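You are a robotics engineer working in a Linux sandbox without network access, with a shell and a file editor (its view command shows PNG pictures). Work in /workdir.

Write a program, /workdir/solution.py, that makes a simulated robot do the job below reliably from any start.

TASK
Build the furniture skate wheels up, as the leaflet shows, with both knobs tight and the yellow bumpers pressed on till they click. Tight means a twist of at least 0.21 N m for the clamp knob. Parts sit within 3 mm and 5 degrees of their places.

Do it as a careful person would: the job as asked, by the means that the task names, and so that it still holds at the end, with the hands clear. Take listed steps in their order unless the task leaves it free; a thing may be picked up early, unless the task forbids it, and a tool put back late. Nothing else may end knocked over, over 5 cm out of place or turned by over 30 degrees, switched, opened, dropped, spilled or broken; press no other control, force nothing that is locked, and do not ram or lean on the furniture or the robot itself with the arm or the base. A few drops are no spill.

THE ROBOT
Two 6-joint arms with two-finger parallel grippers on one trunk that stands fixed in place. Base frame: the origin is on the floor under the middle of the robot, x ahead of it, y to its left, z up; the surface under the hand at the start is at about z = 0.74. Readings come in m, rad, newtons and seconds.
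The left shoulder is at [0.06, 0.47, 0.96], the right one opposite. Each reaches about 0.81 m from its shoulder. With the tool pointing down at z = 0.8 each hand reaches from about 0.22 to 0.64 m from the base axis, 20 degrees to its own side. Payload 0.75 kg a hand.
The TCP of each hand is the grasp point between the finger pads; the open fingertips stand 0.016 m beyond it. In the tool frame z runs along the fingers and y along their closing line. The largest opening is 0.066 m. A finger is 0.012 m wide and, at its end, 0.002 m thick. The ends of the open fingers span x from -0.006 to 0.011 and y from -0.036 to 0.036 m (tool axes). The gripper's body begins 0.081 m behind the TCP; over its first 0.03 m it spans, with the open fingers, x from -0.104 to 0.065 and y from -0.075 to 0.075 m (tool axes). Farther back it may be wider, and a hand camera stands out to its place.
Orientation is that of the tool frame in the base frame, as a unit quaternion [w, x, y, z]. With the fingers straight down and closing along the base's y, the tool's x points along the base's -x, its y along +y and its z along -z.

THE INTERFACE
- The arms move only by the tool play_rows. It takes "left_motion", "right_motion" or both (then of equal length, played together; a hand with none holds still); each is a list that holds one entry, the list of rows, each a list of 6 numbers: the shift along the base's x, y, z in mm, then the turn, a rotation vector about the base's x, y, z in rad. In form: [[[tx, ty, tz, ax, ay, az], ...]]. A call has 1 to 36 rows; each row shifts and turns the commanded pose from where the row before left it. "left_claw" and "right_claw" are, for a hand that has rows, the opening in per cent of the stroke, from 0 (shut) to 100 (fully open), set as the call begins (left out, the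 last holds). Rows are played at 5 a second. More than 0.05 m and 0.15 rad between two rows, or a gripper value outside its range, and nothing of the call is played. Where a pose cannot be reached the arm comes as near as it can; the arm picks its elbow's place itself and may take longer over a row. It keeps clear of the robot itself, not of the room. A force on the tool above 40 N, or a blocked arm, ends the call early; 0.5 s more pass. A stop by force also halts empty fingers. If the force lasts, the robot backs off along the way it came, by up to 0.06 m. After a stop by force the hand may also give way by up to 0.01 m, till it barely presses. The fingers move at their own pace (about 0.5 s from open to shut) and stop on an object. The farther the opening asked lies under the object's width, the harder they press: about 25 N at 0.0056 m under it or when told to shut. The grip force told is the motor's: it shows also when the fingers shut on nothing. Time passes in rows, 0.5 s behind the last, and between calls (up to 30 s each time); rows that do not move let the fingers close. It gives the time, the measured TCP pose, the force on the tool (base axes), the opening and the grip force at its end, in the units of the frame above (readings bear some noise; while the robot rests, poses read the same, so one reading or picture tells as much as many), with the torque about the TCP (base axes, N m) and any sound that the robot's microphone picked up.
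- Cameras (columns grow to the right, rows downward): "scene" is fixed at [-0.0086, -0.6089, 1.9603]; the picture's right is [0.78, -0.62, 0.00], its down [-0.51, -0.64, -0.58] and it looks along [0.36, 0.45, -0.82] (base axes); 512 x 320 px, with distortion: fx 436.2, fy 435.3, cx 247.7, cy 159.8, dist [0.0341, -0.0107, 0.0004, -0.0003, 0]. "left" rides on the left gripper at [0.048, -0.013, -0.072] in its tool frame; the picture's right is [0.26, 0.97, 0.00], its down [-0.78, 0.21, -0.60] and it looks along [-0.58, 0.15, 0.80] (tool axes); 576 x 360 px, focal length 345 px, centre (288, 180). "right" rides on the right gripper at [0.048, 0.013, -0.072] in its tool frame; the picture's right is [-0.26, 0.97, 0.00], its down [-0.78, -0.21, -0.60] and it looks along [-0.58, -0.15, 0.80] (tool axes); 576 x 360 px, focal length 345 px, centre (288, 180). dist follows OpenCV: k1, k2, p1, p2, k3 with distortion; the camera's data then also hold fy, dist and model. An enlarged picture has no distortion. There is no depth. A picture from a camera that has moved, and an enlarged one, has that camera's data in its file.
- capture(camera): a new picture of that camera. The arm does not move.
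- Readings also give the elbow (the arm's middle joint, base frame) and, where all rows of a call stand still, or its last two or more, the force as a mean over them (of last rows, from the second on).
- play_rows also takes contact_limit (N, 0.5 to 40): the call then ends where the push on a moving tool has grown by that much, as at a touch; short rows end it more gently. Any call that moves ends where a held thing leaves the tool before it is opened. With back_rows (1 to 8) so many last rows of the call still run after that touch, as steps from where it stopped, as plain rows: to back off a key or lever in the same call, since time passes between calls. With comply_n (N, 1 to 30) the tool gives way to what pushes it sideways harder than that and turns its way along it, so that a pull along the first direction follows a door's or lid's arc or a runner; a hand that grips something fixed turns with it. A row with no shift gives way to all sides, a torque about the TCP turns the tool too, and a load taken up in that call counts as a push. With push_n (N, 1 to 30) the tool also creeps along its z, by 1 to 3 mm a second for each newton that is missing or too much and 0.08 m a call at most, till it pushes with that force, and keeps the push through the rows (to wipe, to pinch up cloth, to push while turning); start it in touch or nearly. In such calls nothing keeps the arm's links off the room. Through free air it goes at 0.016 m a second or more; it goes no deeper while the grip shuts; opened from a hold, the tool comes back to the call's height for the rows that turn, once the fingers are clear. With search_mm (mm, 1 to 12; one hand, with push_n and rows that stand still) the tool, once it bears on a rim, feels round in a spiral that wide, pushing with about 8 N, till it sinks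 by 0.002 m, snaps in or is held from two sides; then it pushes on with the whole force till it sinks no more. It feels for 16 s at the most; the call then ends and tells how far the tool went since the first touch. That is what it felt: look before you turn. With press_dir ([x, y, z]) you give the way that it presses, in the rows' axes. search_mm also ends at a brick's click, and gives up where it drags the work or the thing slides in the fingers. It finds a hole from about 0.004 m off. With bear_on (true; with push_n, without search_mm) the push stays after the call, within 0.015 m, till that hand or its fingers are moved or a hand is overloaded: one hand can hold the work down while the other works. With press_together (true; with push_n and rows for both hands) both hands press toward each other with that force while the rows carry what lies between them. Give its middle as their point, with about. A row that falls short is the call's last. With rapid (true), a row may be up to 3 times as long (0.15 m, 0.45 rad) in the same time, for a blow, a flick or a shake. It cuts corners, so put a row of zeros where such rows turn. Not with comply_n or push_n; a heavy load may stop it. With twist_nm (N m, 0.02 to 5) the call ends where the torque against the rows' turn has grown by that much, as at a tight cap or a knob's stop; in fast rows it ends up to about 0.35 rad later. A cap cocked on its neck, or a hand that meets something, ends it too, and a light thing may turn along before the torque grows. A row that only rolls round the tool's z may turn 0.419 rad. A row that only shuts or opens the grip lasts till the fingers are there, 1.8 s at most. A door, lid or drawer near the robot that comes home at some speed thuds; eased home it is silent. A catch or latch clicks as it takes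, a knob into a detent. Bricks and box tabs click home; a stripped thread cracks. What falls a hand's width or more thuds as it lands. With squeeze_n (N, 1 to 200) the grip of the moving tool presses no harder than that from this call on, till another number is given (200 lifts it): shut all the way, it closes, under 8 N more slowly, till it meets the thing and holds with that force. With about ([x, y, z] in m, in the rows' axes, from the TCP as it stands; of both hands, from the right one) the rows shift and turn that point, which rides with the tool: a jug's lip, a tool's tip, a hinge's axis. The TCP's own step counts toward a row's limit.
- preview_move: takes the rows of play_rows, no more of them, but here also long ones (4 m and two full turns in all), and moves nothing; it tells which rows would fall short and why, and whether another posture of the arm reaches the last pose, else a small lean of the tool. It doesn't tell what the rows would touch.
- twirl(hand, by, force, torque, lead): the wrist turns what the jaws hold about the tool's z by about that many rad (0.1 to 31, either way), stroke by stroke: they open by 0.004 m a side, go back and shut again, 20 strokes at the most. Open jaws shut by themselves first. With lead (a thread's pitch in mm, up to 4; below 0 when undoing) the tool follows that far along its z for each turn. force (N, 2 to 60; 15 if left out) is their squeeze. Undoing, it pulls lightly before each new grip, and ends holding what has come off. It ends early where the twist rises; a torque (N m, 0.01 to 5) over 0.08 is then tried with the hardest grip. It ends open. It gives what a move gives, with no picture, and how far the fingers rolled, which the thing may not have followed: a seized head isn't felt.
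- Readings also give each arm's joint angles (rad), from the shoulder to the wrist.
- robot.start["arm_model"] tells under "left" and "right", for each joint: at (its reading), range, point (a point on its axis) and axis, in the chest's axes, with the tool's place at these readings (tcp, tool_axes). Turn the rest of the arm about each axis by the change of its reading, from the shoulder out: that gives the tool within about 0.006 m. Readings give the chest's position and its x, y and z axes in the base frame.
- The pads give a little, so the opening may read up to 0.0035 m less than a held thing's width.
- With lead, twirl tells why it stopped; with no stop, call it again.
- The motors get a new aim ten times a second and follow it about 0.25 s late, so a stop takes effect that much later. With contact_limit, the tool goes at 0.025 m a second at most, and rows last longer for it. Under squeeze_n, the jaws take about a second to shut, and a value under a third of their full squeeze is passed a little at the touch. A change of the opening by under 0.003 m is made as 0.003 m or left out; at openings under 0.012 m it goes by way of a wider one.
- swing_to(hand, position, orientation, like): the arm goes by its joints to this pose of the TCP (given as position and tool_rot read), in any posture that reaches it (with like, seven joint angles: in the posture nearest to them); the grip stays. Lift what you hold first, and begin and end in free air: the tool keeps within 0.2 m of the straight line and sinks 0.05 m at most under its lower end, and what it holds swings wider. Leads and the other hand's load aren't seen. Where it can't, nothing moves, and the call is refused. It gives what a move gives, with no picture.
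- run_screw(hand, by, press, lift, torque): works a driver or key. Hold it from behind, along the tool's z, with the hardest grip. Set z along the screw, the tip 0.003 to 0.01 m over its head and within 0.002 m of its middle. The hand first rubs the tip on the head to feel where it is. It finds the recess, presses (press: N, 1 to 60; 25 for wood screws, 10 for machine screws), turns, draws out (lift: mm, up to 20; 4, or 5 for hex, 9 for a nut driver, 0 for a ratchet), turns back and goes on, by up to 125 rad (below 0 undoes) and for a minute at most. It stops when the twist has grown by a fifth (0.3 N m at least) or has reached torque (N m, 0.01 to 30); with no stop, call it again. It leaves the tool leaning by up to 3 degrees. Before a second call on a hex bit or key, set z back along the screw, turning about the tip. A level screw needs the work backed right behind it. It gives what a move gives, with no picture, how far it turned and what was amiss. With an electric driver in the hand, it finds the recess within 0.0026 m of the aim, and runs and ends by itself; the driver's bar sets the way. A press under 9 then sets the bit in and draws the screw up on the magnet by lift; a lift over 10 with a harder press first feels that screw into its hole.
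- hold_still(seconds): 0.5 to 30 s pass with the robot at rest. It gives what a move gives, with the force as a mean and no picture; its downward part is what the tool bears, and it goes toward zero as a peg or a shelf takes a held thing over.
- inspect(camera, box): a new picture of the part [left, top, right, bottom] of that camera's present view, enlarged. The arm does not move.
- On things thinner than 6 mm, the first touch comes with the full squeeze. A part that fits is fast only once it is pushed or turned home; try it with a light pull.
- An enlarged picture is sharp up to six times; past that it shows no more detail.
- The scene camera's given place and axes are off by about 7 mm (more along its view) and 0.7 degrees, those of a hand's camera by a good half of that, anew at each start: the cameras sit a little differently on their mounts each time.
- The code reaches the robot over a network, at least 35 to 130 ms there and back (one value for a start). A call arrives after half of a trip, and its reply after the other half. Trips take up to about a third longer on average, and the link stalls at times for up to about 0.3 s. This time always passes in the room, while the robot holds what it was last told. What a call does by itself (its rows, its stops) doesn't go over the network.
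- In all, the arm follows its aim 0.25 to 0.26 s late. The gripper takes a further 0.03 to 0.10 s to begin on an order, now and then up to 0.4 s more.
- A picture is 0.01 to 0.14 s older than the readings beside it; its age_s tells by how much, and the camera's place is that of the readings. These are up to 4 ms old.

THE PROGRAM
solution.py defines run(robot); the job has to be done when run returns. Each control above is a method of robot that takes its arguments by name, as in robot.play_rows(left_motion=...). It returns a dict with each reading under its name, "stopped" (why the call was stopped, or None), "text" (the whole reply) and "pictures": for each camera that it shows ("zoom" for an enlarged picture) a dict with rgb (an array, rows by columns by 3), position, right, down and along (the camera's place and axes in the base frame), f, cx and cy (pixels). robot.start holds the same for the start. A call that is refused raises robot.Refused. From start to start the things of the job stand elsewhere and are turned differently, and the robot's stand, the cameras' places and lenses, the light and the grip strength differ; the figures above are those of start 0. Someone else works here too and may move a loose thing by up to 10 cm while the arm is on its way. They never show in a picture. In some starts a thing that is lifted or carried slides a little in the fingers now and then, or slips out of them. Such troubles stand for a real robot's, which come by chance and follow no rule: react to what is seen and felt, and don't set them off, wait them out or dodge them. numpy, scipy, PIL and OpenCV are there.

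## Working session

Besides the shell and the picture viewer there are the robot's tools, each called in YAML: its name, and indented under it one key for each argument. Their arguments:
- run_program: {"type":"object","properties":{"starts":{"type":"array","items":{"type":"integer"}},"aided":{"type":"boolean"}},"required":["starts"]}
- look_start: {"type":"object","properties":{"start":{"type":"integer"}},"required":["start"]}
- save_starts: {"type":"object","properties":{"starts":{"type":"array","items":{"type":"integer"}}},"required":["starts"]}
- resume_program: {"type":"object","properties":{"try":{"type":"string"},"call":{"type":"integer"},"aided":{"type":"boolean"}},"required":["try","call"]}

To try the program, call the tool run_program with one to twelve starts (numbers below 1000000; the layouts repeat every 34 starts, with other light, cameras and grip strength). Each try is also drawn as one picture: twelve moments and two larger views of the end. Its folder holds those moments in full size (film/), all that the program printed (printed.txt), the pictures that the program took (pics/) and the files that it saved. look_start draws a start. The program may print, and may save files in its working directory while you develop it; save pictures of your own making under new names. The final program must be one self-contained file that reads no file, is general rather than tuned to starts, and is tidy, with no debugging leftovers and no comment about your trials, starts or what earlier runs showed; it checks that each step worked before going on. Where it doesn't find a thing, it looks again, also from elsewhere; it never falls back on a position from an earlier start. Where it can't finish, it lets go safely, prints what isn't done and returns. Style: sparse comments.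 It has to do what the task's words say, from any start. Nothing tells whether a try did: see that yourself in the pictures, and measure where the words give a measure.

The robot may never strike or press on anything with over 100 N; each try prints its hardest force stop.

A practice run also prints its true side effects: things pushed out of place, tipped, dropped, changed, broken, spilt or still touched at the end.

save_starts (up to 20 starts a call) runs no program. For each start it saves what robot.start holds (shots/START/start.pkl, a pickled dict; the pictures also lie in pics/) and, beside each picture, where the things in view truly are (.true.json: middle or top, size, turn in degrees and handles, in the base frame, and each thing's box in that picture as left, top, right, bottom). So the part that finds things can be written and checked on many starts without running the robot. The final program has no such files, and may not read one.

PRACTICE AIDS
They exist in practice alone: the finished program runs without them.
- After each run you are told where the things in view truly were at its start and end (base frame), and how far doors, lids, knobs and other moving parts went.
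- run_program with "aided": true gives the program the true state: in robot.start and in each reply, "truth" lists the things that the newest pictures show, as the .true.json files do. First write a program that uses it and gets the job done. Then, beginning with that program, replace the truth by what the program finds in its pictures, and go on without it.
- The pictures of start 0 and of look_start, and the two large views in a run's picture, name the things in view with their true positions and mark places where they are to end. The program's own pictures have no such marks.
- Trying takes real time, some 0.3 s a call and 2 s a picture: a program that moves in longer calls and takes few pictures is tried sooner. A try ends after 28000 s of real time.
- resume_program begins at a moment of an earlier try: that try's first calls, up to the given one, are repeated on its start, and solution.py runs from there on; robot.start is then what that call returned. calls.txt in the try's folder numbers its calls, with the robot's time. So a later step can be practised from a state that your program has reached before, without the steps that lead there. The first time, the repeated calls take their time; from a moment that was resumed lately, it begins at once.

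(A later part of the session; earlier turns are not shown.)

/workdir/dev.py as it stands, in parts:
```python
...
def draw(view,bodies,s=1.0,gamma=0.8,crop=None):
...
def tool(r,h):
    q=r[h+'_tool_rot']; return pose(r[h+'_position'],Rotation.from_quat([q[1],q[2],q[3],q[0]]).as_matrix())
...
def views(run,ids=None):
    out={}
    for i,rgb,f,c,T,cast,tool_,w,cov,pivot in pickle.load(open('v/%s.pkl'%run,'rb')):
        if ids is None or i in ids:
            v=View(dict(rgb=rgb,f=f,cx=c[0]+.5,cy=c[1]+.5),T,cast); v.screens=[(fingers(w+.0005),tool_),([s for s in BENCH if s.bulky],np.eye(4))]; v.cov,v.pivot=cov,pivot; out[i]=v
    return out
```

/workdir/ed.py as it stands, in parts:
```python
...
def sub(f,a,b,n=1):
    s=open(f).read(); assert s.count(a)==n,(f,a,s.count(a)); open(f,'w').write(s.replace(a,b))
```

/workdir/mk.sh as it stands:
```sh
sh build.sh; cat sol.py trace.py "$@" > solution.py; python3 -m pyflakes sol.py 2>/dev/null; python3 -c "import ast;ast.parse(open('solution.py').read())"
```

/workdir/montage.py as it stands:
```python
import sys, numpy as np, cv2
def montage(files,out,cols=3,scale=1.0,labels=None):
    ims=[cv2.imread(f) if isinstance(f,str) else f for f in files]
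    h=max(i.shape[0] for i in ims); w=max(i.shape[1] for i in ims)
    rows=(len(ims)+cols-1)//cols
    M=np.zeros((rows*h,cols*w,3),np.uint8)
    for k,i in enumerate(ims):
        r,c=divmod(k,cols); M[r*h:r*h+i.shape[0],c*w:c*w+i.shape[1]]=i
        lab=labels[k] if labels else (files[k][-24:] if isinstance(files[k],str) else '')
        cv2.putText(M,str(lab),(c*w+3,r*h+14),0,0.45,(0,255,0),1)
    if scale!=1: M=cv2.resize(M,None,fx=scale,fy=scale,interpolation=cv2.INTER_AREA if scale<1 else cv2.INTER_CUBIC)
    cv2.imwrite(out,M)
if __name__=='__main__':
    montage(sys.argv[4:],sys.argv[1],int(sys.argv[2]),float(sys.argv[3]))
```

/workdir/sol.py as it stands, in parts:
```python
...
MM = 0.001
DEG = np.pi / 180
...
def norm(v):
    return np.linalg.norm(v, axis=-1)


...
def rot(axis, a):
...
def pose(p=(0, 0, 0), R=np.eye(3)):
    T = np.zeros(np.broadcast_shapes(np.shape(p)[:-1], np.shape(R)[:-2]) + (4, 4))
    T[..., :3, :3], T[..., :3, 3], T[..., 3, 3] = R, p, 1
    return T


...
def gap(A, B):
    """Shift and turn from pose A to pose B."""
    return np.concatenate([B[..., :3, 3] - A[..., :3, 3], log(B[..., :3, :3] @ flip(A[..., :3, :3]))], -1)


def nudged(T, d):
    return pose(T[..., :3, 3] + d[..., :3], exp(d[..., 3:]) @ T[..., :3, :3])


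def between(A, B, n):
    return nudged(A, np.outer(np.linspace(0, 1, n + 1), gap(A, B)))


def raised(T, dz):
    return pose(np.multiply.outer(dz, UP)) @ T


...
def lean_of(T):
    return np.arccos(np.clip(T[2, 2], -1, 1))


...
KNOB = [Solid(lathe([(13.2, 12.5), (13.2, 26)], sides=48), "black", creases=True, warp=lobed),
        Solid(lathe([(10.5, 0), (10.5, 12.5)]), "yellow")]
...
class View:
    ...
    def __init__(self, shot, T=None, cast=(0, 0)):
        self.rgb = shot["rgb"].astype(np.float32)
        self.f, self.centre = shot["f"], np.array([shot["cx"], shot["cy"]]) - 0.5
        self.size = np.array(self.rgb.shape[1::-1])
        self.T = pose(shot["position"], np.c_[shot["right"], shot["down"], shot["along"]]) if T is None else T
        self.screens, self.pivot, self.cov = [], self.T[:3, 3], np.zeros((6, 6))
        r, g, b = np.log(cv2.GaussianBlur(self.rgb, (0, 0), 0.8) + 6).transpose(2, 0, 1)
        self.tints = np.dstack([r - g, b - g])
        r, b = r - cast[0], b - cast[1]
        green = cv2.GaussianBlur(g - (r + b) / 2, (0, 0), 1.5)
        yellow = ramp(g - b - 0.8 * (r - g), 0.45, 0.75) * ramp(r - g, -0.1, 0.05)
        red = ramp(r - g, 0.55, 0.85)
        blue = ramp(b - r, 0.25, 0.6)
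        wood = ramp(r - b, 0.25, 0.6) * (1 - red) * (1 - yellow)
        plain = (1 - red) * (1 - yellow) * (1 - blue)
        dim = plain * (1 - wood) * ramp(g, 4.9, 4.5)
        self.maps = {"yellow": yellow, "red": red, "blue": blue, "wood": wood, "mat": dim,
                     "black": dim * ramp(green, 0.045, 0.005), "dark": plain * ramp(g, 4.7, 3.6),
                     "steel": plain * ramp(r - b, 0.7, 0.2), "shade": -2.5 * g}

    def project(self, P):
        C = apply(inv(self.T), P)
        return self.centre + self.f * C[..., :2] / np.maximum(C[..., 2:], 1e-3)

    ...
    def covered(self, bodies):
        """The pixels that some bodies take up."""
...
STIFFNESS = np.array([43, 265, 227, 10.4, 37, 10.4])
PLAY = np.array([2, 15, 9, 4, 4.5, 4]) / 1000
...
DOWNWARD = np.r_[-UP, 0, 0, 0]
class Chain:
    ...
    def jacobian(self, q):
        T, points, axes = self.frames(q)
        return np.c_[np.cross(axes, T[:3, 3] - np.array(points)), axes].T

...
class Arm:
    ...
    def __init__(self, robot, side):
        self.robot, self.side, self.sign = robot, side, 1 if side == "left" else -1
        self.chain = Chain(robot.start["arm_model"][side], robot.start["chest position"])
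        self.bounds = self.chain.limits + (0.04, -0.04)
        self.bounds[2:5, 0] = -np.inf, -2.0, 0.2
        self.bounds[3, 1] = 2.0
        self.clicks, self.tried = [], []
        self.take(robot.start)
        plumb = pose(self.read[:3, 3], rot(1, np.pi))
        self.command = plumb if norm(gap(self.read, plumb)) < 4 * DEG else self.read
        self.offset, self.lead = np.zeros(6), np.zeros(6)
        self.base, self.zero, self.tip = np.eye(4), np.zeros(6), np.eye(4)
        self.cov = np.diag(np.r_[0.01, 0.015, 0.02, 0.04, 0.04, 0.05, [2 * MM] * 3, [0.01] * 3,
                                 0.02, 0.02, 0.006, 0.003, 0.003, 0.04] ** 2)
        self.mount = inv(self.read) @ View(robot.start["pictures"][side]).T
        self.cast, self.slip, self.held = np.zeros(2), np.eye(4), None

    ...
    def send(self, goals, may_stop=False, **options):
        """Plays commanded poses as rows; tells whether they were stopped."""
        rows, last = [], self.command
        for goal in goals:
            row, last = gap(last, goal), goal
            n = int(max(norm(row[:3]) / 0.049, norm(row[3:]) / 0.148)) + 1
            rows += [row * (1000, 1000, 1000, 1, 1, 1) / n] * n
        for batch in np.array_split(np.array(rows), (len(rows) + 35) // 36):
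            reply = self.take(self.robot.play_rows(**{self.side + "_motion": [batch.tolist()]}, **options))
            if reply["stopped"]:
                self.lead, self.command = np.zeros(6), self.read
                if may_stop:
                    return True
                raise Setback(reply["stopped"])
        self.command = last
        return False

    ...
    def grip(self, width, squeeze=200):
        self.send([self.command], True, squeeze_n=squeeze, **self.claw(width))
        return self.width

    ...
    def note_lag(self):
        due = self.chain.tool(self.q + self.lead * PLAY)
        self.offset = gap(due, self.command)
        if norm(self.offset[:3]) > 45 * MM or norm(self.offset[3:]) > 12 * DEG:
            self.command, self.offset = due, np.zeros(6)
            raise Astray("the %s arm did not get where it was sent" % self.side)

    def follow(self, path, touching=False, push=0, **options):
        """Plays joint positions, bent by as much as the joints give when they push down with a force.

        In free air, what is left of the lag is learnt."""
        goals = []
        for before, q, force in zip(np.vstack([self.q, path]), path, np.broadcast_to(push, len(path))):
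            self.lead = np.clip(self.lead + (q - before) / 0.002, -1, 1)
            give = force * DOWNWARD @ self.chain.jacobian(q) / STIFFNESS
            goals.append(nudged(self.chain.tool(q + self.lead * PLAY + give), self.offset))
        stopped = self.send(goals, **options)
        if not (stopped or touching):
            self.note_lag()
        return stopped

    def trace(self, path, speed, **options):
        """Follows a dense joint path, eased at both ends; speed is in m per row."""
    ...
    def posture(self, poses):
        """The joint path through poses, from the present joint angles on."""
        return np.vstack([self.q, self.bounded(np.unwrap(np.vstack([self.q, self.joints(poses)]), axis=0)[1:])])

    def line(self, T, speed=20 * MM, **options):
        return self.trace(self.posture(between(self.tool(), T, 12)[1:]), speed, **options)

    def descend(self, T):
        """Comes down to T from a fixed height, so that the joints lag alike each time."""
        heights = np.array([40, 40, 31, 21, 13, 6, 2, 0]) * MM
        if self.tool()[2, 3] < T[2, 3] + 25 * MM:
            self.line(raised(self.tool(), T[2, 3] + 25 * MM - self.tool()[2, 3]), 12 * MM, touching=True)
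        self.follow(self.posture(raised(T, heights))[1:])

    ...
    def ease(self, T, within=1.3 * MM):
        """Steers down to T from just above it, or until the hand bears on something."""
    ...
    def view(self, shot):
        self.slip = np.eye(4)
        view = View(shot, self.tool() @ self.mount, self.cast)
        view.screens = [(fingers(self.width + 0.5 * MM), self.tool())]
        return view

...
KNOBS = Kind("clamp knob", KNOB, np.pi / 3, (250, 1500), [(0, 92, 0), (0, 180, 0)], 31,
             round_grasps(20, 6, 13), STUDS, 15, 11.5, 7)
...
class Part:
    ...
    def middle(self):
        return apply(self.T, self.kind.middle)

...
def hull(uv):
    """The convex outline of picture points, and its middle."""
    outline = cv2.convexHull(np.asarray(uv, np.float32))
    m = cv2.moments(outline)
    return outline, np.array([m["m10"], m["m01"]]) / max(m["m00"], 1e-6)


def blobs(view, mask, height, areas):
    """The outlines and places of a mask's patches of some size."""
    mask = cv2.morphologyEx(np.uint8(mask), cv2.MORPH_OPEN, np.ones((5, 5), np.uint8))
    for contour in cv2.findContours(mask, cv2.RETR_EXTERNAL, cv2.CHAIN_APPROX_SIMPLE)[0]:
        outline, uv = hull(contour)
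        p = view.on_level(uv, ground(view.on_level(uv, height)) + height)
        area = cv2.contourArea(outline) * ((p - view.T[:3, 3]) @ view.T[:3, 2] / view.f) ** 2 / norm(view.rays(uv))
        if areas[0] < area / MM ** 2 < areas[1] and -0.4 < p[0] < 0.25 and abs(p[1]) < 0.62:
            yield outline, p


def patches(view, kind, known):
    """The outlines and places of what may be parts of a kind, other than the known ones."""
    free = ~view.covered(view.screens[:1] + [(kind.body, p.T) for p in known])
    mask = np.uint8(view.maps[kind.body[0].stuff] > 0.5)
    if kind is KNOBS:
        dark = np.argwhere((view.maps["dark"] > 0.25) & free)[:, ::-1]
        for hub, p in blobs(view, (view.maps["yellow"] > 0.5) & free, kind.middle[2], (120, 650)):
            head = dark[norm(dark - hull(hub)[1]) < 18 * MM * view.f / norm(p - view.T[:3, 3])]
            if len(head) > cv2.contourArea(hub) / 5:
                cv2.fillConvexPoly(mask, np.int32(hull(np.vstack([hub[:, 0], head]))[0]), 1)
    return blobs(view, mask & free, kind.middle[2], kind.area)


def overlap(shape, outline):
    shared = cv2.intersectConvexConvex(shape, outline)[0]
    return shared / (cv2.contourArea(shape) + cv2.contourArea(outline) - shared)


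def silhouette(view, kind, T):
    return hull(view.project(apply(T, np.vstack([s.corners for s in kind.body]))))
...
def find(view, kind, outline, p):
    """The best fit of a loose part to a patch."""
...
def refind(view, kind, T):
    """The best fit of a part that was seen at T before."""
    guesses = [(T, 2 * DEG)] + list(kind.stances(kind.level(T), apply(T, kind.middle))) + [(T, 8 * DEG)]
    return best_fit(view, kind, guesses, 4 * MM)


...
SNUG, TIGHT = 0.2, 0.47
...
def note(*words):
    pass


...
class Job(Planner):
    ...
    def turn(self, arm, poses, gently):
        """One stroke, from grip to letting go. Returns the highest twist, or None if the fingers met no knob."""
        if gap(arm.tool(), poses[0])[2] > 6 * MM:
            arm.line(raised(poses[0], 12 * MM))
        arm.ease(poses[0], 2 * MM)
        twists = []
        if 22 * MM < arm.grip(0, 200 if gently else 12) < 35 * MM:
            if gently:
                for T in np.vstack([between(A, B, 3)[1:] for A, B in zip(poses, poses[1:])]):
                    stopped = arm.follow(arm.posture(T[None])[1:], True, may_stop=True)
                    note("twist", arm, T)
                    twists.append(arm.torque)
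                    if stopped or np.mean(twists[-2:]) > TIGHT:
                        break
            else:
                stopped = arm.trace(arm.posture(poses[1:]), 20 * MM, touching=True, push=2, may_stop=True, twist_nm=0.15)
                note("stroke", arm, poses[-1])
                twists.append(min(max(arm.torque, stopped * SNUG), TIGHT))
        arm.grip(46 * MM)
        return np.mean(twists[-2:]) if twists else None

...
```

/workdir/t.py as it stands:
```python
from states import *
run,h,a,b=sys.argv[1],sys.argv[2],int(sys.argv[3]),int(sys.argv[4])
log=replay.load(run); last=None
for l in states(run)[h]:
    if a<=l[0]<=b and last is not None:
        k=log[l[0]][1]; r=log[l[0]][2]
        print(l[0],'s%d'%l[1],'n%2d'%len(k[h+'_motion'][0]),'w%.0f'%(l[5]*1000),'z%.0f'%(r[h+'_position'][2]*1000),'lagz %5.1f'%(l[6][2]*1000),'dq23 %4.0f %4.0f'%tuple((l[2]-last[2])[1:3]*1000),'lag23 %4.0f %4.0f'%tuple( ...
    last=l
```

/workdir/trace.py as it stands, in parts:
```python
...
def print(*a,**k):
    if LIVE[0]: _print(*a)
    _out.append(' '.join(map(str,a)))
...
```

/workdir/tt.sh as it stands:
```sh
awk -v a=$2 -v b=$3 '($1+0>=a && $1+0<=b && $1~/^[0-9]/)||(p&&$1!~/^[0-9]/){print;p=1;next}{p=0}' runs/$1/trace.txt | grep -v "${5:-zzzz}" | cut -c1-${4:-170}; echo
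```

```bash
cd /workdir; grep -n "sweep" runs/021_start54/trace.txt runs/021_start59/trace.txt runs/020_start44/trace.txt runs/021_start67/trace.txt| cut -c1-120; a=$(grep "sweep left" runs/021_start54/trace.txt | head -1 | awk '{print $1}'); python3 t.py 021_start54 left $((a-2)) $((a+22)); sh tt.sh 021_start54 $a $((a+22)) 150
```

```text
runs/021_start54/trace.txt:275:268 428.3   sweep right 120 4.999999999999992
runs/021_start54/trace.txt:364:445 759.7   sweep left 120 19.999999999999993
runs/021_start59/trace.txt:206:221 306.9   sweep right 120 4.999999999999992
runs/021_start59/trace.txt:320:466 719.8   sweep left 120 24.99999999999999
runs/020_start44/trace.txt:205:219 350.2   sweep right 120 24.99999999999999
runs/020_start44/trace.txt:292:367 664.1   sweep left 180 0.0
runs/021_start67/trace.txt:207:211 301.6   sweep right 120 9.999999999999975
runs/021_start67/trace.txt:278:332 583.7   sweep left 120 24.99999999999999
444 s0 n 2 w46 z872 lagz   1.2 dq23   13  -97 lag23  -39   75 tau23 -2.1 -3.5 Fz -1.0
445 s0 n 8 w46 z824 lagz  12.1 dq23   -3  158 lag23  -21    6 tau23  1.6  3.8 Fz -1.6
446 s0 n 2 w46 z830 lagz   6.3 dq23    0  -18 lag23  -21   24 tau23  0.7  0.7 Fz 0.9
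447 s0 n 2 w46 z820 lagz  10.7 dq23    1   30 lag23  -18    4 tau23  1.9  3.8 Fz -0.7
448 s0 n 1 w30 z821 lagz  10.2 dq23   -2    3 lag23  -16    1 tau23  1.4  2.9 Fz -0.7
449 s0 n17 w30 z829 lagz  15.0 dq23   21  -51 lag23  -28   13 tau23 -6.2 -7.2 Fz -4.6
450 s0 n 1 w46 z830 lagz  14.0 dq23    9  -19 lag23  -37   31 tau23  0.7  1.8 Fz -0.9
451 s0 n17 w46 z841 lagz   1.5 dq23  -42   30 lag23    1   -5 tau23 -1.9 -4.0 Fz 0.7
452 s0 n 2 w46 z836 lagz   0.2 dq23   17  -20 lag23  -12   26 tau23 -1.6 -3.5 Fz 0.9
453 s0 n 2 w46 z828 lagz   2.3 dq23   -2   31 lag23   -6    6 tau23 -0.3 -1.4 Fz 1.1
454 s0 n 2 w46 z827 lagz   0.1 dq23    4   -3 lag23   -7   16 tau23 -0.7 -2.8 Fz 2.7
455 s0 n 2 w46 z826 lagz  -1.8 dq23    1    0 lag23   -6   19 tau23  2.4  1.7 Fz 3.4
456 s0 n 1 w30 z821 lagz   3.2 dq23    3    8 lag23   -9   11 tau23 -3.3 -5.5 Fz 0.0
457 s0 n17 w30 z829 lagz  13.9 dq23   23  -56 lag23  -41   42 tau23  0.0  0.5 Fz -0.5
458 s0 n 1 w46 z830 lagz  13.5 dq23    3   -6 lag23  -44   48 tau23 -2.0 -1.7 Fz -2.0
459 s0 n18 w46 z840 lagz   1.8 dq23  -41   31 lag23   -7   11 tau23 -1.9 -3.9 Fz 0.7
460 s0 n 2 w46 z828 lagz   8.2 dq23   11   16 lag23  -15    6 tau23  1.7  2.9 Fz 0.0
461 s0 n 2 w46 z830 lagz   2.1 dq23    1   -8 lag23  -13   22 tau23 -1.9 -4.0 Fz 1.1
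462 s0 n 2 w46 z819 lagz   7.5 dq23    3   32 lag23  -11   -0 tau23  2.2  3.2 Fz 0.7
463 s0 n 1 w30 z822 lagz   4.6 dq23    6  -21 lag23  -17   21 tau23 -3.0 -5.2 Fz 0.4
464 s0 n17 w30 z830 lagz  13.0 dq23   12  -34 lag23  -36   34 tau23 -6.6 -7.3 Fz -5.2
465 s0 n 1 w46 z834 lagz   8.7 dq23   -0  -12 lag23  -36   46 tau23  1.1  2.1 Fz -0.3
466 s0 n18 w46 z840 lagz   1.8 dq23  -28   21 lag23  -11   19 tau23 -2.5 -4.2 Fz -0.3
467 s0 n 2 w46 z833 lagz   2.7 dq23    5   11 lag23  -13   19 tau23  1.4  1.3 Fz 1.3
445 759.7   sweep left 120 19.999999999999993
447 761.8   eased miss [1.0 -0.9 4.4 0.0 -0.1 -0.1] F [12.8, -13.6, -0.7] M [0.16, 0.17, 0.05] w 46.2 tq 0.02
449 767.5   stroke miss [2.4 -1.7 2.0 -1.3 -0.4 0.3] F [-23.8, 15.2, -4.6] M [-0.09, -0.32, 0.12] w 30.0 tq 0.05
455 776.7   eased miss [-0.4 1.8 -1.9 0.2 0.5 -0.1] F [1.8, -3.4, 3.4] M [0.13, 0.19, 0.07] w 46.0 tq 0.04
457 783.8   stroke miss [2.4 -0.1 0.9 -1.3 -0.6 0.4] F [3.6, -2.5, -0.5] M [0.27, 0.11, -0.04] w 30.0 tq -0.01
462 792.3   eased miss [0.5 -0.8 5.3 -0.2 0.0 -0.3] F [11.1, -9.0, 0.7] M [0.11, 0.26, 0.06] w 46.0 tq 0.03
464 799.2   stroke miss [2.8 -0.1 0.0 -1.2 -0.6 0.6] F [-24.5, 14.8, -5.2] M [-0.04, -0.39, 0.13] w 30.0 tq 0.05
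```

```bash
cd /workdir; cp -r src src_old5; cat > e1.py <<'E'
from ed import *
sub(K,'''    def follow(self, path, touching=False, push=0, **options):
        """Plays joint positions, bent by as much as the joints give when they push down with a force.

        In free air, what is left of the lag is learnt."""
        goals = []
        for before, q, force in zip(np.vstack([self.q, path]), path, np.broadcast_to(push, len(path))):
            self.lead = np.clip(self.lead + (q - before) / 0.002, -1, 1)
            give = force * DOWNWARD @ self.chain.jacobian(q) / STIFFNESS
            goals.append(nudged(self.chain.tool(q + self.lead * PLAY + give), self.offset))
        stopped = self.send(goals, **options)
''','''    def led(self, path, push):
        """The commands that take the joints on along a path while the hand pushes down with a force."""
        goals = []
        for before, q in zip(path, path[1:]):
            self.lead = np.clip(self.lead + (q - before) / 0.002, -1, 1)
            give = push * DOWNWARD @ self.chain.jacobian(q) / STIFFNESS
            goals.append(nudged(self.chain.tool(q + self.lead * PLAY + give), self.offset))
        return goals

    def follow(self, path, touching=False, push=0, **options):
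        """Plays joint positions; in free air, what is left of the lag is learnt."""
        stopped = self.send(self.led(np.vstack([self.q, path]), push), **options)
''')
sub(K,'''                self.lead, self.command = np.zeros(6), self.read
                if may_stop:''','''                self.lead, self.command, self.lag_known = np.zeros(6), self.read, False
                if may_stop:''')
sub(K,'''        self.offset, self.lead = np.zeros(6), np.zeros(6)
''','''        self.offset, self.lead, self.lag_known = np.zeros(6), np.zeros(6), False
''')
sub(K,'''        self.offset = gap(due, self.command)
''','''        self.offset, self.lag_known = gap(due, self.command), True
''')
sub(J,'''        if gap(arm.tool(), poses[0])[2] > 6 * MM:
            arm.line(raised(poses[0], 12 * MM))
        arm.ease(poses[0], 2 * MM)
        twists = []
        if 22 * MM < arm.grip(0, 200 if gently else 12) < 35 * MM:
            if gently:
                for T in np.vstack([between(A, B, 3)[1:] for A, B in zip(poses, poses[1:])]):
                    stopped = arm.follow(arm.posture(T[None])[1:], True, may_stop=True)
                    note("twist", arm, T)
                    twists.append(arm.torque)
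                    if stopped or np.mean(twists[-2:]) > TIGHT:
                        break
            else:
                stopped = arm.trace(arm.posture(poses[1:]), 20 * MM, touching=True, push=2, may_stop=True, twist_nm=0.15)
''','''        if not arm.lag_known or gap(arm.tool(), poses[0])[2] > 6 * MM:
            arm.descend(raised(poses[0], 5 * MM))
        arm.ease(poses[0], 2 * MM)
        twists = []
        if 22 * MM < arm.grip(0, 200 if gently else 12) < 35 * MM:
            # The hand bears down a little all the while, so as not to lift the deck out of its jig.
            poses = raised(poses, min(gap(poses[0], arm.tool())[2], 0))
            if gently:
                steps = np.vstack([between(A, B, 3)[:-1] for A, B in zip(poses, poses[1:])])
                for goal in arm.led(arm.posture(steps)[1:], 3):
                    stopped = arm.send([goal], True)
                    note("twist", arm, poses[0])
                    twists.append(arm.torque)
                    if stopped or np.mean(twists[-2:]) > TIGHT:
                        break
            else:
                stopped = arm.trace(arm.posture(poses[1:]), 20 * MM, touching=True, push=3, may_stop=True, twist_nm=0.15)
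''')
E
python3 e1.py; cat ed.py; cat dev.py | head -40; cat show.py; cat simrun.sh
```

```text
K='src/d_kin.py'; F='src/e_find.py'; J='src/f_job.py'; C='src/c_vision.py'; A='src/a_base.py'; B='src/b_models.py'
def sub(f,a,b,n=1):
    s=open(f).read(); assert s.count(a)==n,(f,a,s.count(a)); open(f,'w').write(s.replace(a,b))
from sol import *
import pickle,json,glob
from montage import montage
np.set_printoptions(precision=2,suppress=True,linewidth=200)
def draw(view,bodies,s=1.0,gamma=0.8,crop=None):
    im=(255*(view.rgb/255)**gamma).astype(np.uint8)[:,:,::-1]
    o=np.zeros(2)
    if crop is not None:
        x0,y0,x1,y1=[int(c) for c in crop]; x0=max(x0,0);y0=max(y0,0); im=im[y0:y1,x0:x1]; o=np.array([x0,y0])
    im=cv2.resize(im,None,fx=s,fy=s,interpolation=cv2.INTER_CUBIC)
    for k,b in enumerate(bodies):
        Q,n,w,st=view.outline(b[0],b[1])
        col=b[2] if len(b)>2 else [(0,255,0),(255,0,255),(255,255,0),(0,0,255)][k%4]
        for u in (view.project(apply(b[1],Q))+0.5-o)*s-0.5: cv2.circle(im,(int(u[0]*16),int(u[1]*16)),int(10 if s>1.4 else 6),col,-1,cv2.LINE_AA,4)
    return im
def tool(r,h):
    q=r[h+'_tool_rot']; return pose(r[h+'_position'],Rotation.from_quat([q[1],q[2],q[3],q[0]]).as_matrix())
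def hand_shots(path):
    log=pickle.load(open(path,'rb')); last=None; out=[]
    for n,k,r in log:
        if 'left_position' in r: last=r
        if n=='start': out+=[(h,r['pictures'][h],r) for h in HANDS]
        elif k.get('camera') in HANDS: out.append((k['camera'],list(r['pictures'].values())[0],last))
    return out
DECKS={**{s:(535,-20) for s in (0,1,9,13,19,20,25,31,32,33)},**{s:(535,30) for s in (2,10,14)},**{s:(585,30) for s in (3,7,11,15,16,22,26,28,29,30)},**{s:(535,-70) for s in (4,5,8,12,17,18,24)},6:(635,80),21:(585,-20),27:(585,-20),23:(535,-120)}
def deck_pose(s): return pose([DECKS[s%34][0]/1000,DECKS[s%34][1]/1000,0.775])
from scipy.spatial import cKDTree
def tune(make,params,items,free=None,rounds=4,reach=3,cov=None,sig=1.0,pose_prior=None,verbose=True):
    """items: list of [view,T,(extra)] ; make(params,extra)->solids. Joint fit of the shape parameters and poses."""
    free=free or list(params); cov=spread(0.01,0.1) if cov is None else cov
    for rnd in range(rounds):
        H=np.eye(len(free))/sig**2*0.05; g=np.zeros(len(free)); cache={}; tot=0;sq=0;sh=[]
        for it in items:
            v,T=it[:2]; ex=it[2] if len(it)>2 else None
            if ex not in cache: cache[ex]=[make(params,ex)]+[make({**params,k:params[k]+0.3},ex) for k in free]
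            S=cache[ex]
            guess=T if pose_prior is None else it[3]
            f=Fit([v],S[0],T,cov,reaches=(reach+2,reach,2)); it[1]=T=f.T; sh.append(f.share)
            Q,n,w,st=v.outline(S[0],T)
            if len(Q)<10: continue
import replay,cv2,sys,numpy as np
log=replay.load(sys.argv[1]); ids=[int(a) for a in sys.argv[2:]]; ims=[]
for i in ids:
    while not log[i][2]['pictures']: i+=1
    im=cv2.imread(list(log[i][2]['pictures'].values())[0]['file']); cv2.putText(im,str(i),(5,20),0,0.7,(0,255,0),2); ims.append(im)
n=3 if len(ims)>4 else 2
ims+=[ims[0]*0]*(-len(ims)%n)
cv2.imwrite('v/m.png',np.vstack([np.hstack(ims[i:i+n]) for i in range(0,len(ims),n)]))
# simrun.sh "1" "4 slip:castor" ...
for a in "$@"; do echo "$a"; done | OMP_NUM_THREADS=1 OPENBLAS_NUM_THREADS=1 xargs -P2 -I{} sh -c 'python3 sim.py {} > v/sim$(echo {} | cut -d" " -f1).txt 2>&1'
for a in "$@"; do grep -E '^[a-zA-Z*]' v/sim${a%% *}.txt | uniq -c | tail -12 | cut -c1-110; done
```

```bash
cd /workdir; sh mk.sh; grep -n "def views" -A12 dev.py; cat > t4.py <<'E'
from dev import *
V=views('021_start65')
print(len(V),type(V[0]))
E
python3 t4.py; cat views.py
```

```text
93:def views(run,ids=None):
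94-    out={}
95-    for i,rgb,f,c,T,cast,tool_,w,cov,pivot in pickle.load(open('v/%s.pkl'%run,'rb')):
96-        if ids is None or i in ids:
97-            v=View(dict(rgb=rgb,f=f,cx=c[0]+.5,cy=c[1]+.5),T,cast); v.screens=[(fingers(w+.0005),tool_),([s for s in BENCH if s.bulky],np.eye(4))]; v.cov,v.pivot=cov,pivot; out[i]=v
98-    return out
"""views.py run upto -> v/run.pkl with (call, shot, T, cast, screens' tool, width) for each look"""
import replay,pickle,sys,numpy as np
out=[]
def hook(m,i,what,*a):
    if what=='look':
        arm,view,fit=a; out.append((i,view.rgb.astype(np.uint8),view.f,view.centre,inv(fit.T)@view.T if view.anchored else view.T,arm.cast.copy(),view.screens[0][1].copy() if not view.anchored else inv(fit.T)@view.screens[0][1],arm.width,fit.cov,view.pivot))
inv=np.linalg.inv
replay.play(sys.argv[1],hook,int(sys.argv[2])); pickle.dump(out,open('v/%s.pkl'%sys.argv[1],'wb')); print(len(out))Traceback (most recent call last):
  File "/workdir/t4.py", line 3, in <module>
    print(len(V),type(V[0]))
                      ~^^^
KeyError: 0
```

```bash
cd /workdir; cat > t4.py <<'E'
from dev import *
V=views('021_start65'); print(list(V))
ims=[]
for i in (19,23,25,31):
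    v=V[i]; uv=v.project(np.array([-0.051,-0.453,-0.02])); x,y=uv.astype(int); print(i,uv)
    pad=lambda a:cv2.copyMakeBorder(a,70,70,70,70,cv2.BORDER_CONSTANT)[y:y+140,x:x+140]
    g=-v.maps['shade']/2.5
    row=[pad(np.uint8(255*(v.rgb/255)**.6)[:,:,::-1].copy())]+[cv2.cvtColor(pad(np.uint8(255*np.clip(m,0,1))),cv2.COLOR_GRAY2BGR) for m in (v.maps['black'],(g-3)/2)]
    ims.append(np.hstack([cv2.resize(r,None,fx=1.8,fy=1.8) for r in row]))
cv2.imwrite('v/m.png',np.hstack([np.vstack(ims[:2]),np.vstack(ims[2:])]))
E
python3 t4.py
```

```text
[6, 8, 10, 12, 14, 17, 19, 21, 23, 25, 27, 29, 31, 33, 41, 44, 54, 56, 62, 64, 74, 77, 84, 87]
19 [500.38  70.29]
23 [379.54 176.86]
25 [491.42 317.03]
31 [314.31  87.99]
```

View /workdir/v/m.png

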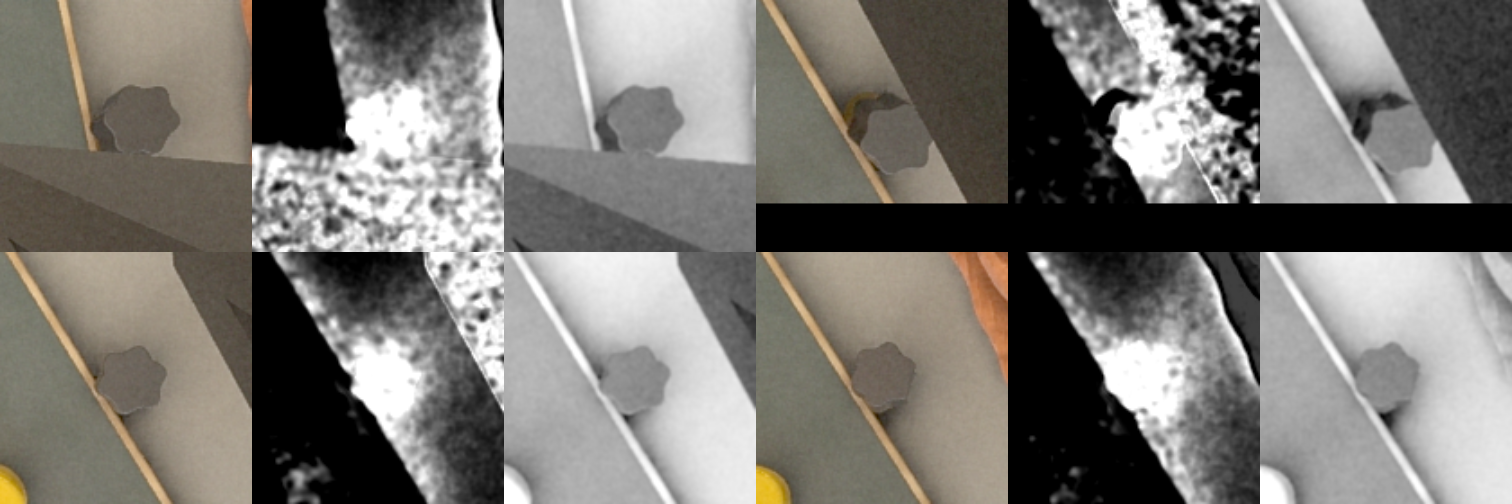

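```bash
cd /workdir; cat > e2.py <<'E'
from ed import *
sub(F,'''def blobs(view, mask, height, areas):
    """The outlines and places of a mask's patches of some size."""''','''def blobs(view, mask, height, areas, fullness=0):
    """The outlines and places of a mask's patches of some size."""''')
sub(F,'''        if areas[0] < area / MM ** 2 < areas[1] and -0.4 < p[0] < 0.25 and abs(p[1]) < 0.62:
''','''        full = cv2.contourArea(contour) >= fullness * cv2.contourArea(outline)
        if full and areas[0] < area / MM ** 2 < areas[1] and -0.4 < p[0] < 0.25 and abs(p[1]) < 0.62:
''')
sub(F,'''    free = ~view.covered(view.screens[:1] + [(kind.body, p.T) for p in known])
    mask = np.uint8(view.maps[kind.body[0].stuff] > 0.5)
    if kind is KNOBS:
        dark = np.argwhere((view.maps["dark"] > 0.25) & free)[:, ::-1]
        for hub, p in blobs(view, (view.maps["yellow"] > 0.5) & free, kind.middle[2], (120, 650)):
            head = dark[norm(dark - hull(hub)[1]) < 18 * MM * view.f / norm(p - view.T[:3, 3])]
            if len(head) > cv2.contourArea(hub) / 5:
                cv2.fillConvexPoly(mask, np.int32(hull(np.vstack([hub[:, 0], head]))[0]), 1)
    return blobs(view, mask & free, kind.middle[2], kind.area)
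''','''    free = ~view.covered(view.screens[:1] + [(kind.body, p.T) for p in known])
    mask, height = np.uint8(view.maps[kind.body[0].stuff] > 0.5), kind.middle[2]
    if kind is not KNOBS:
        return list(blobs(view, mask & free, height, kind.area))
    dark = np.argwhere((view.maps["dark"] > 0.25) & free)[:, ::-1]
    for hub, p in blobs(view, (view.maps["yellow"] > 0.5) & free, height, (120, 650)):
        head = dark[norm(dark - hull(hub)[1]) < 18 * MM * view.f / norm(p - view.T[:3, 3])]
        if len(head) > cv2.contourArea(hub) / 5:
            cv2.fillConvexPoly(mask, np.int32(hull(np.vstack([hub[:, 0], head]))[0]), 1)
    found = list(blobs(view, mask & free, height, kind.area))
    # On a shaded table a knob stands out only by being darker still.
    for level in np.arange(4.7, 3.4, -0.12):
        for outline, p in blobs(view, mask & free & (view.light < level), height, (450, 1200), 0.8):
            if all(norm(p - q) > 12 * MM for _, q in found):
                found.append((outline, p))
    return found
''')
sub(C,'''        self.tints = np.dstack([r - g, b - g])
''','''        self.light, self.tints = g, np.dstack([r - g, b - g])
''')
E
python3 e2.py; sh mk.sh; ls v/*.pkl; cat > t4.py <<'E'
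from dev import *
import sys,time
for run in sys.argv[1:]:
  V=views(run)
  for i,v in V.items():
    t=time.time(); P=patches(v,KNOBS,[]); t=time.time()-t
    out=[]
    for o,p in P:
        f=find(v,KNOBS,o,p); out.append('(%.0f,%.0f %.2f/%.1f)'%(*f.T[:2,3]*1000,f.score,f.shown))
    if out: print(run[-2:],i,'%.2fs'%t,*out)
E
python3 t4.py 021_start65 | head -40
```

```text
v/018_start27_388.pkl
v/018_start8_499.pkl
v/019_start45.pkl
v/019_start51.pkl
v/019_start57.pkl
v/021_start65.pkl
v/d010.pkl
v/d013.pkl
v/d014.pkl
v/found.pkl
v/g0.pkl
v/k.pkl
v/res8.pkl
v/res8b.pkl
v/views.pkl
65 6 0.03s (-100,-222 0.78/0.4) (6,-233 0.00/0.6) (86,-206 0.61/0.7) (91,-213 0.49/0.7) (168,-105 0.59/1.0) (116,275 0.42/0.8)
65 8 0.01s (-35,242 0.39/1.0)
65 10 0.02s (-23,242 0.52/1.0)
65 12 0.02s (-20,262 0.40/0.7) (-18,451 0.27/1.0) (163,181 0.22/1.0) (62,422 0.50/1.0) (30,546 0.22/1.0)
65 14 0.01s (7,449 0.28/1.0) (58,423 0.77/1.0) (141,294 0.34/1.0)
65 17 0.01s (81,-235 0.27/1.0)
65 19 0.02s (-9,-268 0.48/1.0) (-53,-447 0.65/0.8)
65 21 0.03s (-93,-231 0.42/0.6) (-3,-255 0.56/1.0) (158,-169 0.27/1.0)
65 23 0.02s (-13,-270 0.42/0.8) (96,-263 0.38/1.0) (-50,-453 0.80/1.0)
65 25 0.02s (-71,-451 0.48/1.0) (-14,-464 0.39/1.0) (83,-257 0.41/1.0)
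65 27 0.02s (-77,-451 0.32/0.8) (-28,-250 0.52/0.6)
65 29 0.03s (16,-251 0.46/1.0) (160,-161 0.32/1.0)
65 31 0.02s (-163,-408 0.35/1.0) (5,-257 0.37/0.8) (90,-264 0.39/1.0) (-52,-453 0.71/1.0)
65 33 0.02s (14,-253 0.42/1.0)
65 56 0.02s (77,-111 0.51/0.6)
65 77 0.01s (-31,240 0.22/1.0)
65 84 0.02s (-43,-1 0.00/0.6) (57,-217 0.00/0.7) (135,-58 0.15/1.0)
65 87 0.02s (64,98 0.00/0.6)
```

```bash
cd /workdir; cat > t5.py <<'E'
from dev import *
V=views('021_start65'); ims=[]
for i in (19,23,25,31):
    v=V[i]; p=np.array([-0.051,-0.453,-0.035]); uv=v.project(p+(0,0,.02)); x,y=uv.astype(int)
    f=refind(v,KNOBS,pose(p,rot(2,0.3)))
    f2=max((refind(v,KNOBS,pose(p,rot(2,a*DEG))) for a in (0,15,30,45)),key=lambda f:f.score)
    print(i,f.score,f2.score,f2.T[:3,3]*1000,lean_of(f2.T)/DEG,'g knob',v.light[y-3:y+3,x-3:x+3].mean())
    im=draw(v,[(KNOB,f2.T)],3,0.6,(x-60,y-60,x+60,y+60))
    for o,q in patches(v,KNOBS,[]): cv2.polylines(im,[np.int32((o[:,0]-(max(x-60,0),max(y-60,0)))*3)],True,(0,0,255),1)
    ims.append(cv2.copyMakeBorder(im,0,360-im.shape[0],0,360-im.shape[1],cv2.BORDER_CONSTANT))
cv2.imwrite('v/m.png',np.hstack(ims))
E
python3 t5.py
```

```text
19 0.9122700863203973 0.9130845650112055 [ -50.81 -452.8   -33.6 ] 1.0281701430986867 g knob 3.9704256
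23 0.8053279259921197 0.8542288440781635 [ -50.11 -451.94  -31.28] 3.50060211940455 g knob 4.1213417
25 0.7564296304467285 0.7793138195450828 [ -50.74 -451.68  -33.54] 4.262634219080074 g knob 4.0568666
31 0.7699309134792522 0.7998975295310378 [ -51.27 -453.27  -34.61] 0.4374101101330577 g knob 4.0697765
```

View /workdir/v/m.png

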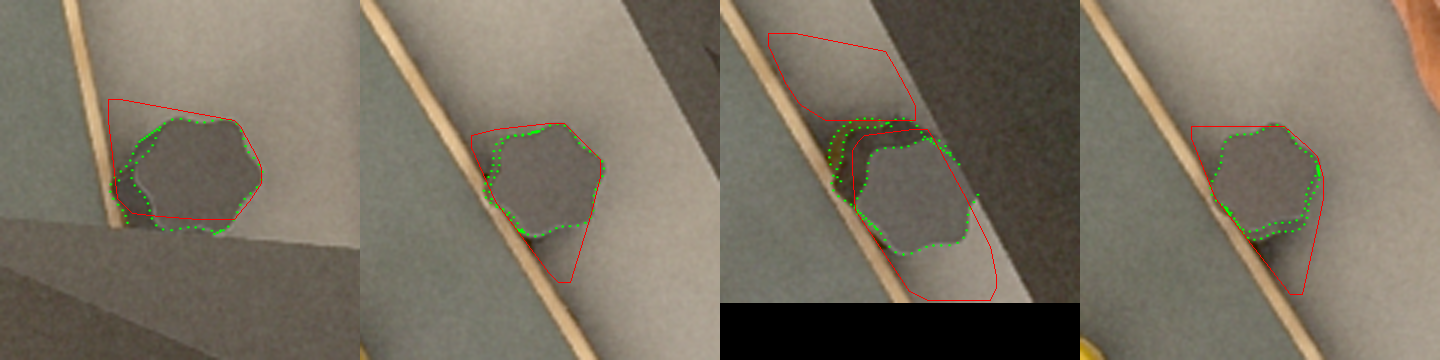

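```bash
cd /workdir; cat > e2.py <<'E'
from ed import *
sub(F,'''    for level in np.arange(4.7, 3.4, -0.12):
        for outline, p in blobs(view, mask & free & (view.light < level), height, (450, 1200), 0.8):
            if all(norm(p - q) > 12 * MM for _, q in found):
                found.append((outline, p))
''','''    for level in np.arange(3.4, 4.7, 0.1):
        for outline, p in blobs(view, mask & free & (view.light < level), height, (520, 1100), 0.8):
            if all(overlap(outline, other) < 0.6 for other, _ in found):
                found.append((outline, p))
''')
E
python3 e2.py; sh mk.sh; python3 t4.py 021_start65 | head -40; cat t2.py | head -30
```

```text
65 6 0.02s (-100,-222 0.78/0.4) (6,-233 0.00/0.6) (86,-206 0.61/0.7) (91,-213 0.49/0.7) (168,-105 0.59/1.0) (116,275 0.42/0.8)
65 8 0.02s (-35,242 0.39/1.0)
65 10 0.02s (-23,242 0.52/1.0)
65 12 0.02s (-20,262 0.40/0.7) (-18,451 0.27/1.0) (163,181 0.22/1.0) (62,422 0.50/1.0) (30,546 0.22/1.0)
65 14 0.02s (7,449 0.28/1.0) (58,423 0.77/1.0) (141,294 0.34/1.0)
65 17 0.01s (81,-235 0.27/1.0)
65 19 0.02s (-9,-268 0.48/1.0) (-51,-452 0.41/0.8)
65 21 0.03s (-93,-231 0.42/0.6) (-3,-255 0.56/1.0) (158,-169 0.27/1.0)
65 23 0.02s (-13,-270 0.42/0.8) (96,-263 0.38/1.0) (-50,-453 0.81/1.0)
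65 25 0.02s (-71,-451 0.48/1.0) (-14,-464 0.39/1.0) (83,-257 0.41/1.0) (-51,-453 0.75/1.0)
65 27 0.03s (-77,-451 0.32/0.8) (-28,-250 0.52/0.6)
65 29 0.03s (16,-251 0.46/1.0) (160,-161 0.32/1.0)
65 31 0.02s (-163,-408 0.35/1.0) (5,-257 0.37/0.8) (90,-264 0.39/1.0) (-52,-453 0.77/1.0)
65 33 0.03s (14,-253 0.42/1.0)
65 56 0.03s (77,-111 0.51/0.6)
65 77 0.02s (-31,240 0.22/1.0)
65 84 0.02s (-43,-1 0.00/0.6) (57,-217 0.00/0.7) (135,-58 0.15/1.0)
65 87 0.02s (64,98 0.00/0.6)
from ed import *
s=open(F).read(); a=s.index('def blobs('); b=s.index('def overlap(')
s=s[:a]+'''def blobs(view, mask, height, areas):
    """The outlines and places of a mask's patches of some size."""
    mask = cv2.morphologyEx(np.uint8(mask), cv2.MORPH_OPEN, np.ones((5, 5), np.uint8))
    for contour in cv2.findContours(mask, cv2.RETR_EXTERNAL, cv2.CHAIN_APPROX_SIMPLE)[0]:
        outline, uv = hull(contour)
        p = view.on_level(uv, ground(view.on_level(uv, height)) + height)
        area = cv2.contourArea(outline) * ((p - view.T[:3, 3]) @ view.T[:3, 2] / view.f) ** 2 / norm(view.rays(uv))
        if areas[0] < area / MM ** 2 < areas[1] and -0.4 < p[0] < 0.25 and abs(p[1]) < 0.62:
            yield outline, p


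def patches(view, kind, known):
    """The outlines and places of what may be parts of a kind, other than the known ones."""
    free = ~view.covered(view.screens[:1] + [(kind.body, p.T) for p in known])
    mask = np.uint8(view.maps[kind.body[0].stuff] > 0.5)
    if kind is KNOBS:
        dark = np.argwhere((view.maps["dark"] > 0.25) & free)[:, ::-1]
        for hub, p in blobs(view, (view.maps["yellow"] > 0.5) & free, kind.middle[2], (120, 650)):
            head = dark[norm(dark - hull(hub)[1]) < 18 * MM * view.f / norm(p - view.T[:3, 3])]
            if len(head) > cv2.contourArea(hub) / 5:
                cv2.fillConvexPoly(mask, np.int32(hull(np.vstack([hub[:, 0], head]))[0]), 1)
    return blobs(view, mask & free, kind.middle[2], kind.area)


'''+s[b:]
open(F,'w').write(s)
sub(J,'for s in part.kind.solids if s.stuff) < 0.08','for s in part.kind.body) < 0.08')
sub(F,'name, solids, period, np.array(area) * MM ** 2','name, solids, period, area')
```

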